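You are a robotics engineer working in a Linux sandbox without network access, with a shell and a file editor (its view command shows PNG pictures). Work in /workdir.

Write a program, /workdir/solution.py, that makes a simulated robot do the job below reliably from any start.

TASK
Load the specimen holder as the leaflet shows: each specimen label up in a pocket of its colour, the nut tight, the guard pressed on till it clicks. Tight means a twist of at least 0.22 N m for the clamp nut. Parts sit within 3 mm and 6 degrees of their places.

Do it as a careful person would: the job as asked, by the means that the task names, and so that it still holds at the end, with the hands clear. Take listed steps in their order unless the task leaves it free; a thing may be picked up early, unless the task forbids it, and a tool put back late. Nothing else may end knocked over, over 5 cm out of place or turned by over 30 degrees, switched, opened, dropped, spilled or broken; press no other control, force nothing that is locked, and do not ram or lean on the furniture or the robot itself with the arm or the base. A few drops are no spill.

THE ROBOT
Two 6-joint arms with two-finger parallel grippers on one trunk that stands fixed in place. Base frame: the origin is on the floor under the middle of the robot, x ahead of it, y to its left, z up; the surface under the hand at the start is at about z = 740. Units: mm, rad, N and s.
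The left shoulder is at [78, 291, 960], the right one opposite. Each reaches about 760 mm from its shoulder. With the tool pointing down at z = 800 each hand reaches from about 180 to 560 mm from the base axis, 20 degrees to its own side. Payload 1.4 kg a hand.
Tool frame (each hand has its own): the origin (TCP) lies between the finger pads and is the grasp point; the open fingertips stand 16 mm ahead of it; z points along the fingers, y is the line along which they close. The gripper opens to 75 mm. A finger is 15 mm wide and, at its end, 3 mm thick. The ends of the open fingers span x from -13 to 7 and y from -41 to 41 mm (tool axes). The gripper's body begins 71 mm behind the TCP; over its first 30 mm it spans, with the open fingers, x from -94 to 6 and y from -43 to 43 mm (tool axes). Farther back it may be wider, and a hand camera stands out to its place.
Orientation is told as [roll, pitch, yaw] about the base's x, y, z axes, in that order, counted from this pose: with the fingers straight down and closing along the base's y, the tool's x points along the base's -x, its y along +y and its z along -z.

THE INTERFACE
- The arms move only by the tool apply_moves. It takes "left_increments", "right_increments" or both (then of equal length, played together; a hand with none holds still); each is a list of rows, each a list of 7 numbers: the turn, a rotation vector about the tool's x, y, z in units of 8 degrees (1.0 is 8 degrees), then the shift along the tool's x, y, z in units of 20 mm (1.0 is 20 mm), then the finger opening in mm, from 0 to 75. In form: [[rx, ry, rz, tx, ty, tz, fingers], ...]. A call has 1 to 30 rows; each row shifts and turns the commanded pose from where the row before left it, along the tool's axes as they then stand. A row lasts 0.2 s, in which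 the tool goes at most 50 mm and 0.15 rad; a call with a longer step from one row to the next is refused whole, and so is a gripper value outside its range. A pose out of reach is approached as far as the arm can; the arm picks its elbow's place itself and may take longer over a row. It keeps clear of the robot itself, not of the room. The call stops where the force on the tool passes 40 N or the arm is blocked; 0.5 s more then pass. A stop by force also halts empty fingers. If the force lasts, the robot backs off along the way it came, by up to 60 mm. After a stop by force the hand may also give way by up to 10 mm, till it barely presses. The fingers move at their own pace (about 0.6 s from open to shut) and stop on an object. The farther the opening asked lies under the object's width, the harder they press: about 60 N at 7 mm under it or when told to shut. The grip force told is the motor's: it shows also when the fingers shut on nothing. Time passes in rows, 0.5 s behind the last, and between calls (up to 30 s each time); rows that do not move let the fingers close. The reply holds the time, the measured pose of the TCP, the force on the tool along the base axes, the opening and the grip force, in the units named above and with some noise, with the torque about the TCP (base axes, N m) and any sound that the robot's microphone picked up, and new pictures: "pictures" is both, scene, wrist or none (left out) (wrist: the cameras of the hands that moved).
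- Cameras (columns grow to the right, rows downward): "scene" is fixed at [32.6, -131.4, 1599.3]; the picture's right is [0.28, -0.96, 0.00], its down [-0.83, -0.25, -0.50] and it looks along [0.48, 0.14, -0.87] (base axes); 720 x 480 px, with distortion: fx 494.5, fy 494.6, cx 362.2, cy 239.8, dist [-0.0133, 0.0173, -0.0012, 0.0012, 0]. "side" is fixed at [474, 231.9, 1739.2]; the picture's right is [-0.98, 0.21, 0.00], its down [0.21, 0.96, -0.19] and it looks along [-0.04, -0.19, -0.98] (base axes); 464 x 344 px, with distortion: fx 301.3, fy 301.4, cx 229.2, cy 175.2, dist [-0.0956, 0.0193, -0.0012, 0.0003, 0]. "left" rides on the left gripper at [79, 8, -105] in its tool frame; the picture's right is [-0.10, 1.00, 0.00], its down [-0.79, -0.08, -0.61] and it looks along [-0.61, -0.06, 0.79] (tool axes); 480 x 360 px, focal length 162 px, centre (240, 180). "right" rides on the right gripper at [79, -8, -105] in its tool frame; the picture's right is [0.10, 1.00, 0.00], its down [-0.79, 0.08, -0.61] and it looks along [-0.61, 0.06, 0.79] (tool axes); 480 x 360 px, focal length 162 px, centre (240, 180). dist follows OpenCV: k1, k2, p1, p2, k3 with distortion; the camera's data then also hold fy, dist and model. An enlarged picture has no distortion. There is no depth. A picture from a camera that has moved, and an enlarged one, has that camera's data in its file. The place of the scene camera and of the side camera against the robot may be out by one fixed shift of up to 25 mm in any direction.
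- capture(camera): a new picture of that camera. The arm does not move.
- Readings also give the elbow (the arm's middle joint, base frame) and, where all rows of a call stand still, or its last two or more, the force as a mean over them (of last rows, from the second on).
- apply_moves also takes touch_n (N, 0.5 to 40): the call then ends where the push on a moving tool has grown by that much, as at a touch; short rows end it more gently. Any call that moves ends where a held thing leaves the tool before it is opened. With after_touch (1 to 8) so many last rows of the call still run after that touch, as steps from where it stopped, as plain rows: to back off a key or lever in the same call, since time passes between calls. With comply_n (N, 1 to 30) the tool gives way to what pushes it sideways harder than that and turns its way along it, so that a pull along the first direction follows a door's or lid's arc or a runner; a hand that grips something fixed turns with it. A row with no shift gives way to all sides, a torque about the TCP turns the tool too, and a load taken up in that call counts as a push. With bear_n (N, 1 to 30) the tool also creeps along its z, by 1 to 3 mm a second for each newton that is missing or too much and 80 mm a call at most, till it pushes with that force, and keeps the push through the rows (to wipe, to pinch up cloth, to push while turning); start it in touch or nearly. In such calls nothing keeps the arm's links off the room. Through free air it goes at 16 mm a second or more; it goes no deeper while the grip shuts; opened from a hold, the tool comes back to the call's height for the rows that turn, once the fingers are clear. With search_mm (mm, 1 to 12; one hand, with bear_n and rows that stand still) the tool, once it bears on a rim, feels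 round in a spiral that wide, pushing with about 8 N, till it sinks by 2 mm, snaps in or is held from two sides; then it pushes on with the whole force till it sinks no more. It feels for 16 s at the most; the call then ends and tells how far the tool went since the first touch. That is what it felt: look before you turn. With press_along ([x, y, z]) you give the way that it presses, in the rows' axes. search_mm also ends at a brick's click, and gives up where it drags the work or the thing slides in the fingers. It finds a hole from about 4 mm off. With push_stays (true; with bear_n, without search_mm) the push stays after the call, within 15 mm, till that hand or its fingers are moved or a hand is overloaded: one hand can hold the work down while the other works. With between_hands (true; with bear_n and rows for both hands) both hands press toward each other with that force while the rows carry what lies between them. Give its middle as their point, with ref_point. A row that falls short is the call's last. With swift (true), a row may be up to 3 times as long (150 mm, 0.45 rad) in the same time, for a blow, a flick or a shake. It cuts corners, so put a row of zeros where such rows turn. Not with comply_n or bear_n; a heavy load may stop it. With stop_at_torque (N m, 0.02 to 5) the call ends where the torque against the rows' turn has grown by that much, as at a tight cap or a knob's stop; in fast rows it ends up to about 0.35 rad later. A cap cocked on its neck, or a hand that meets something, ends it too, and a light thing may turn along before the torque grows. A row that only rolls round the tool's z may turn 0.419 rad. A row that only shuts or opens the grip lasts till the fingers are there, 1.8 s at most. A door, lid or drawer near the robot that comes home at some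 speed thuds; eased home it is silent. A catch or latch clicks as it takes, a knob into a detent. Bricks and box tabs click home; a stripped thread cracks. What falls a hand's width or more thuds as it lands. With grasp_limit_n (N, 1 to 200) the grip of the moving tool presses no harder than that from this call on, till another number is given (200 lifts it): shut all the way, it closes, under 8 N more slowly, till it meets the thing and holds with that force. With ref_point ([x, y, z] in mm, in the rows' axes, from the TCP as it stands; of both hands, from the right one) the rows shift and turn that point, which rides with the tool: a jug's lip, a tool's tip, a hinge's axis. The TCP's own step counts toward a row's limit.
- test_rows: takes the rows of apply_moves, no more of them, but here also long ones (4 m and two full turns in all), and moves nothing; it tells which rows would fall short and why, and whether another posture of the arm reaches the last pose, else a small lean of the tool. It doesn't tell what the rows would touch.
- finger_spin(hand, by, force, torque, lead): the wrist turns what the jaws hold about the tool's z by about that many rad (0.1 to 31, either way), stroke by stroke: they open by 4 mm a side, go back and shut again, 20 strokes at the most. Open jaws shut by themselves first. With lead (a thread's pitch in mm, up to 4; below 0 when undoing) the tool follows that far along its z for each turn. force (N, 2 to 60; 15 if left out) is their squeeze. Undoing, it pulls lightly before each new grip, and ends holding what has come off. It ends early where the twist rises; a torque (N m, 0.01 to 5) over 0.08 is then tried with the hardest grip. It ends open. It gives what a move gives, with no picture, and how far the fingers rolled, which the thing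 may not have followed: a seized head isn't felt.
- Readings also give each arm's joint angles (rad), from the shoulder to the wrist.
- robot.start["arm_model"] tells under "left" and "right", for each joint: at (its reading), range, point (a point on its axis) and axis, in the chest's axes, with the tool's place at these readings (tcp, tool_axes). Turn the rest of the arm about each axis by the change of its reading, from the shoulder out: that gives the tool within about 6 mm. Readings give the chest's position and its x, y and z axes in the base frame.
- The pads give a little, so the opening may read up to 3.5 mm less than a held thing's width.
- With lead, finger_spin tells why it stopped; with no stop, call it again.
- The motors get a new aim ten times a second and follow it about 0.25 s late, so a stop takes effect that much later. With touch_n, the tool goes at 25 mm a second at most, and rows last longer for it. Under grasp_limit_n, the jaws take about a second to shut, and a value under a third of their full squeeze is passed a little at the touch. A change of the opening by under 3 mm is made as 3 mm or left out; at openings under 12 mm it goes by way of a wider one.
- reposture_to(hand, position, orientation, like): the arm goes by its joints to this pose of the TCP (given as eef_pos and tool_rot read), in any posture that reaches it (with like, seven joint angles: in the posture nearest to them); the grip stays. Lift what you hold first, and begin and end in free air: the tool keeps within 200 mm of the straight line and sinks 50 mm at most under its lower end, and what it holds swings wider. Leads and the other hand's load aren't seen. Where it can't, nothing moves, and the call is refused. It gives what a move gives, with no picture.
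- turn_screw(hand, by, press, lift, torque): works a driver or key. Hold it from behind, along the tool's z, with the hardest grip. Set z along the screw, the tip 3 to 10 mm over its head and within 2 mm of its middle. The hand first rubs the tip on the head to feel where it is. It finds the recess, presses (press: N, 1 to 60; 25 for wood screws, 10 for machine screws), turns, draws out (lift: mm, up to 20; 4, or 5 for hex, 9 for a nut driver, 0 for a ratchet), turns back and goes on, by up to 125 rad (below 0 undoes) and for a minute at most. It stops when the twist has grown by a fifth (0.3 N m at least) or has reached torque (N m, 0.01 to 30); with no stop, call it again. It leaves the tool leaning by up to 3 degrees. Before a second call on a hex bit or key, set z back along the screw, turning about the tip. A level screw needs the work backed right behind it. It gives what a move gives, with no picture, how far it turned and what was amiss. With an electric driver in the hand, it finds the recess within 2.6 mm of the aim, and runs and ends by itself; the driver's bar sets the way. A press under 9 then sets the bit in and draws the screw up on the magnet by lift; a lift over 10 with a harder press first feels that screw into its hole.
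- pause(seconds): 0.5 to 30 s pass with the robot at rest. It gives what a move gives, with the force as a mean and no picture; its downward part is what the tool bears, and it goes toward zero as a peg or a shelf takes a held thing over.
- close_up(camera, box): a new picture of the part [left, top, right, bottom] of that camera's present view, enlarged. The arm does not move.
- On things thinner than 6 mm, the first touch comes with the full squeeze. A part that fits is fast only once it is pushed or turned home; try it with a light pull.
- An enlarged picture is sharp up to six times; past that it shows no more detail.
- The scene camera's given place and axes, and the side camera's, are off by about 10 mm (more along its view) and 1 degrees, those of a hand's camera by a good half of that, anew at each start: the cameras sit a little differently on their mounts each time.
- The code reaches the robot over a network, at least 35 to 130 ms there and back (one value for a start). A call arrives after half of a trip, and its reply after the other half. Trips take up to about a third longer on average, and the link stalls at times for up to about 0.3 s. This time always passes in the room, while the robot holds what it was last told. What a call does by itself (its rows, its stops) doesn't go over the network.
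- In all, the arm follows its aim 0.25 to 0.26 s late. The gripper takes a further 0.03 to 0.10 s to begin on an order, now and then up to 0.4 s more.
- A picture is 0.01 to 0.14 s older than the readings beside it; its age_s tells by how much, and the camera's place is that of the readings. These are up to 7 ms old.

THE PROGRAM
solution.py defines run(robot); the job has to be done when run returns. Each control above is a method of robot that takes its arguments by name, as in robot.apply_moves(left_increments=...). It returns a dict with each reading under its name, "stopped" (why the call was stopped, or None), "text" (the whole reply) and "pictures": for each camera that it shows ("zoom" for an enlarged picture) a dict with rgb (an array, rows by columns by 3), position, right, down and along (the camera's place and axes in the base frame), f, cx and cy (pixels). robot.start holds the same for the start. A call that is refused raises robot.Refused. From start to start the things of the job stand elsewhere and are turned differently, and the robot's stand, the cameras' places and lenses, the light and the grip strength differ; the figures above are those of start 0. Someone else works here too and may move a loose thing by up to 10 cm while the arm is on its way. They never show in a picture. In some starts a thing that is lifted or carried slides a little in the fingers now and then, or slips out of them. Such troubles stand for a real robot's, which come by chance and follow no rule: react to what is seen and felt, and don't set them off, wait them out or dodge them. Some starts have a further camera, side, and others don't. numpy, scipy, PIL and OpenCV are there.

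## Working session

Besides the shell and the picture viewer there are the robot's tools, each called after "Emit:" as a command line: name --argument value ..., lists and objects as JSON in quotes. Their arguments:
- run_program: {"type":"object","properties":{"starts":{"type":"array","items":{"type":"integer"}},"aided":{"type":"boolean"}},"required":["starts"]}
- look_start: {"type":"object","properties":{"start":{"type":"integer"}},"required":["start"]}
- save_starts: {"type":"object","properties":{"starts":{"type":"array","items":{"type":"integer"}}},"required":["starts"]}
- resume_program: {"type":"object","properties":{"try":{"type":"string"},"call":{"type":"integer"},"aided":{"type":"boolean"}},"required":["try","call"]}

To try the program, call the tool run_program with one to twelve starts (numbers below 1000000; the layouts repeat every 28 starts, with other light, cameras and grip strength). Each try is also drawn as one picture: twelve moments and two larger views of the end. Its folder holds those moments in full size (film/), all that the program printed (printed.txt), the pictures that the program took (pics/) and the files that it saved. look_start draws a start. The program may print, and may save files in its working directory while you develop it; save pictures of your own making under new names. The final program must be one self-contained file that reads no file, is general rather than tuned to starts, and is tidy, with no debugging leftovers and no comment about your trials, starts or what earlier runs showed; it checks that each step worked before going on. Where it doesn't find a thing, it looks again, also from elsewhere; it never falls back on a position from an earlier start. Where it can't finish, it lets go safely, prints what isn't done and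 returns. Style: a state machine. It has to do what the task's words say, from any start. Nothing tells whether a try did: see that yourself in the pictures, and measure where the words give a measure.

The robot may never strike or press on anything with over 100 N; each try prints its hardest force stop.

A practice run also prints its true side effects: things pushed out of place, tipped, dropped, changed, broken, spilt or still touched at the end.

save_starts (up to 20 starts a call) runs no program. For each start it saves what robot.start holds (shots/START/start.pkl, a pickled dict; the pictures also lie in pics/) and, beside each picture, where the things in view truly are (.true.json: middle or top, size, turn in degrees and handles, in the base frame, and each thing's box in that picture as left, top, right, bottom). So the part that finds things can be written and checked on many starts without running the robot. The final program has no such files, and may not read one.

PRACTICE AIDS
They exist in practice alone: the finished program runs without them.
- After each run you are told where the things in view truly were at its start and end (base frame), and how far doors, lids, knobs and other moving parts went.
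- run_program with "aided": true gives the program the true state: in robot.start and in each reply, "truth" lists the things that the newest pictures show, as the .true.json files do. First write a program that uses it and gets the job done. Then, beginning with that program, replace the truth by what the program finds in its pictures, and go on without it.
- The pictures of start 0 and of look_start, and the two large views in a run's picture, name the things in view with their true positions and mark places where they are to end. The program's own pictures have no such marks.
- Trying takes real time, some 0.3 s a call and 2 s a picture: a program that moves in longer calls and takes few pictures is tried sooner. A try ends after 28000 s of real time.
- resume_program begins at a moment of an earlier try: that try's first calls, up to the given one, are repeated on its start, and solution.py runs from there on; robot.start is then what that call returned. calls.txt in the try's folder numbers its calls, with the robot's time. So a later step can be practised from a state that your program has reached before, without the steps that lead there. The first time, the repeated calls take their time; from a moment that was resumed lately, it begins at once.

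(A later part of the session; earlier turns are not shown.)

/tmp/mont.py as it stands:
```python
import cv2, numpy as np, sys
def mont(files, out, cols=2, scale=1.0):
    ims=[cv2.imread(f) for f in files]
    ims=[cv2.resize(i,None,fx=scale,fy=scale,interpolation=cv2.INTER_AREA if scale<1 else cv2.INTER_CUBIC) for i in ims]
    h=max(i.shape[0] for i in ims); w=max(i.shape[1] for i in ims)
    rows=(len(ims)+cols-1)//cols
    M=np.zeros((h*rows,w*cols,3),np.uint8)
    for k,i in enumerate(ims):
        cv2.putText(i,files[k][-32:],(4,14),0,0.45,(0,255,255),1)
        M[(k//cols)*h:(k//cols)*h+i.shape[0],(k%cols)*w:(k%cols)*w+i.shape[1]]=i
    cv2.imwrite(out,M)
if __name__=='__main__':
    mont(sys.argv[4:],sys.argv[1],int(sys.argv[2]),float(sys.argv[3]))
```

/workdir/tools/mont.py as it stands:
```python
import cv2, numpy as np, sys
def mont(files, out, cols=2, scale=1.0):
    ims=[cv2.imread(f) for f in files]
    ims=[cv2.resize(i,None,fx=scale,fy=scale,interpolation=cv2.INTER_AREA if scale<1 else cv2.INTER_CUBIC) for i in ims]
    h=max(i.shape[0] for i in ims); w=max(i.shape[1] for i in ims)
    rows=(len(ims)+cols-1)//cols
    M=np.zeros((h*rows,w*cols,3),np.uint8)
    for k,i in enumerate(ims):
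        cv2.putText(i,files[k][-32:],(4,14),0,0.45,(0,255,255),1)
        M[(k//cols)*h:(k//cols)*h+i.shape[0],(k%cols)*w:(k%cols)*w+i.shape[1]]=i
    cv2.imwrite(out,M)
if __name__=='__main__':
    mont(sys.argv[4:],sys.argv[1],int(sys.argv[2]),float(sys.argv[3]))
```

View /tmp/lab.png

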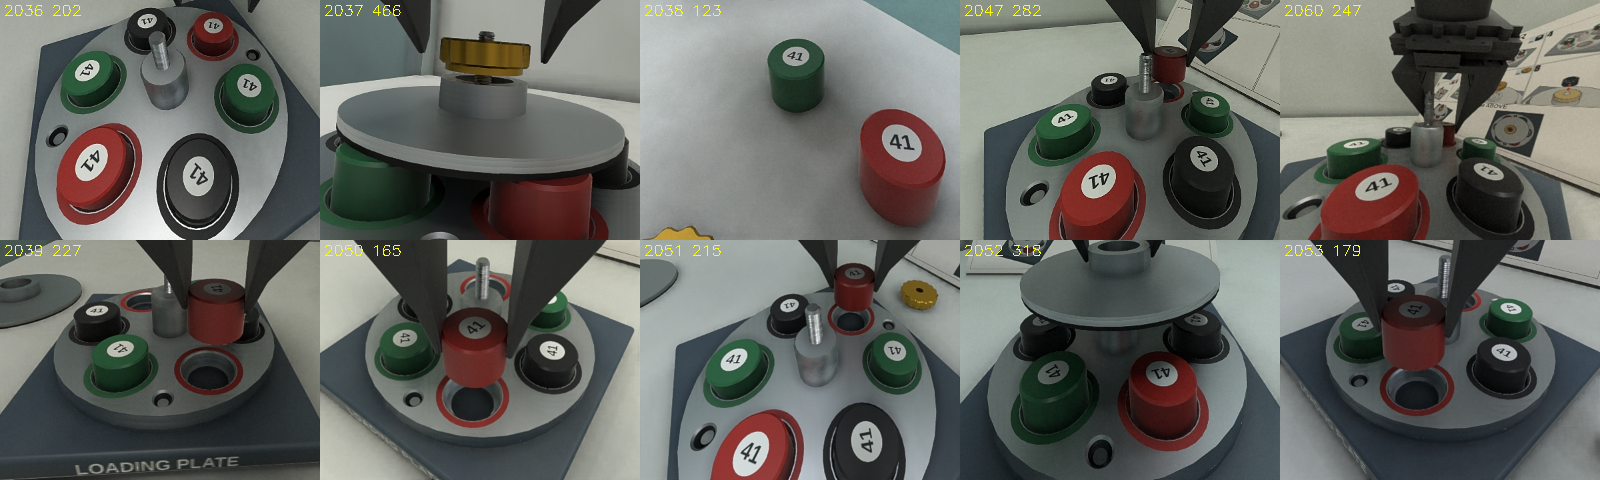

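```bash
cd /workdir; R=runs/054_start2039/pics; ls $R | grep png | sed -n 10,26p | tr '\n' ' '; F=$(ls $R/0[23]*_scene.png $R/04*_scene.png $R/0[34]*_left.png $R/03*_zoom.png 2>/dev/null | sort | head -6); python tools/mont.py /tmp/m2.png 3 0.7 $F; md5sum solution.py
```

```text
016_zoom.png 020_zoom.png 025_left.png 028_scene.png 029_side.png 032_zoom.png 034_zoom.png 046_left.png 048_scene.png 049_side.png 052_zoom.png 054_zoom.png 061_zoom.png 072_zoom.png 075_zoom.png 079_zoom.png 082_zoom.png 20b32821bc1c7359029b1201df1d2dce  solution.py
```

View /tmp/m2.png

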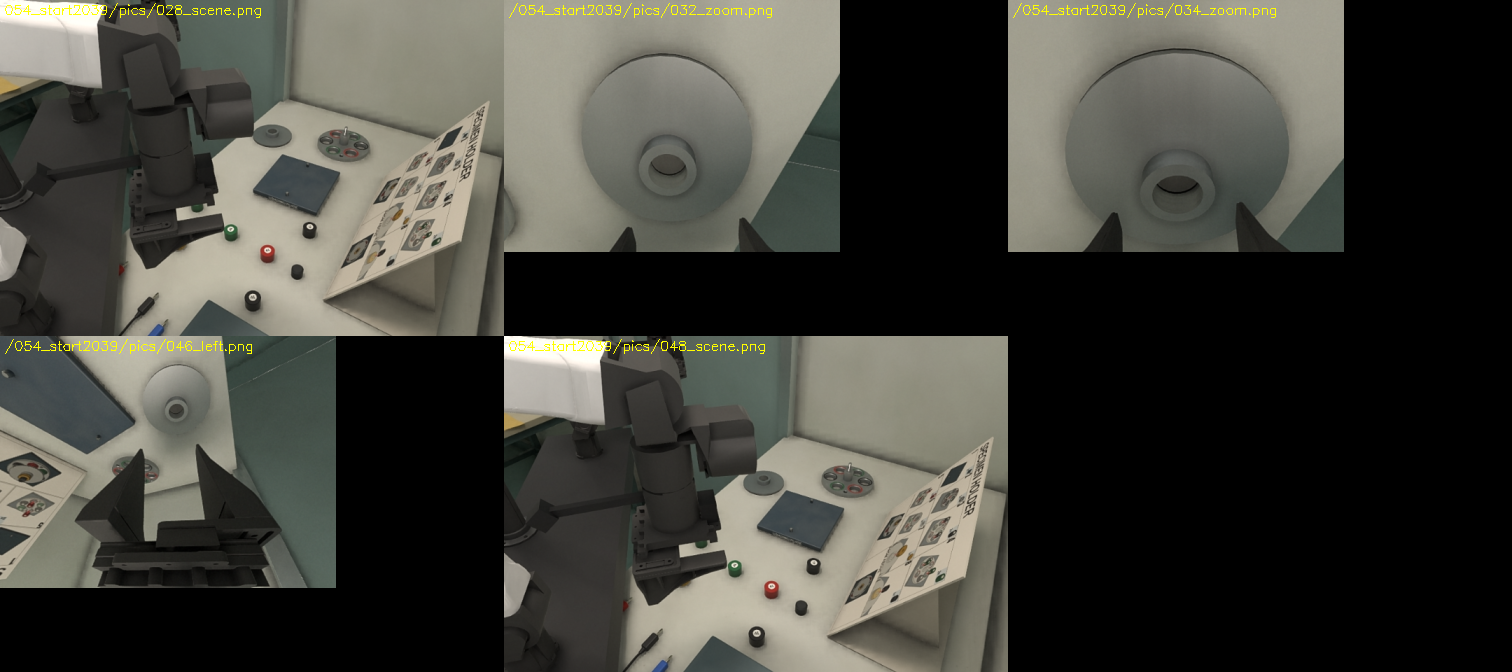

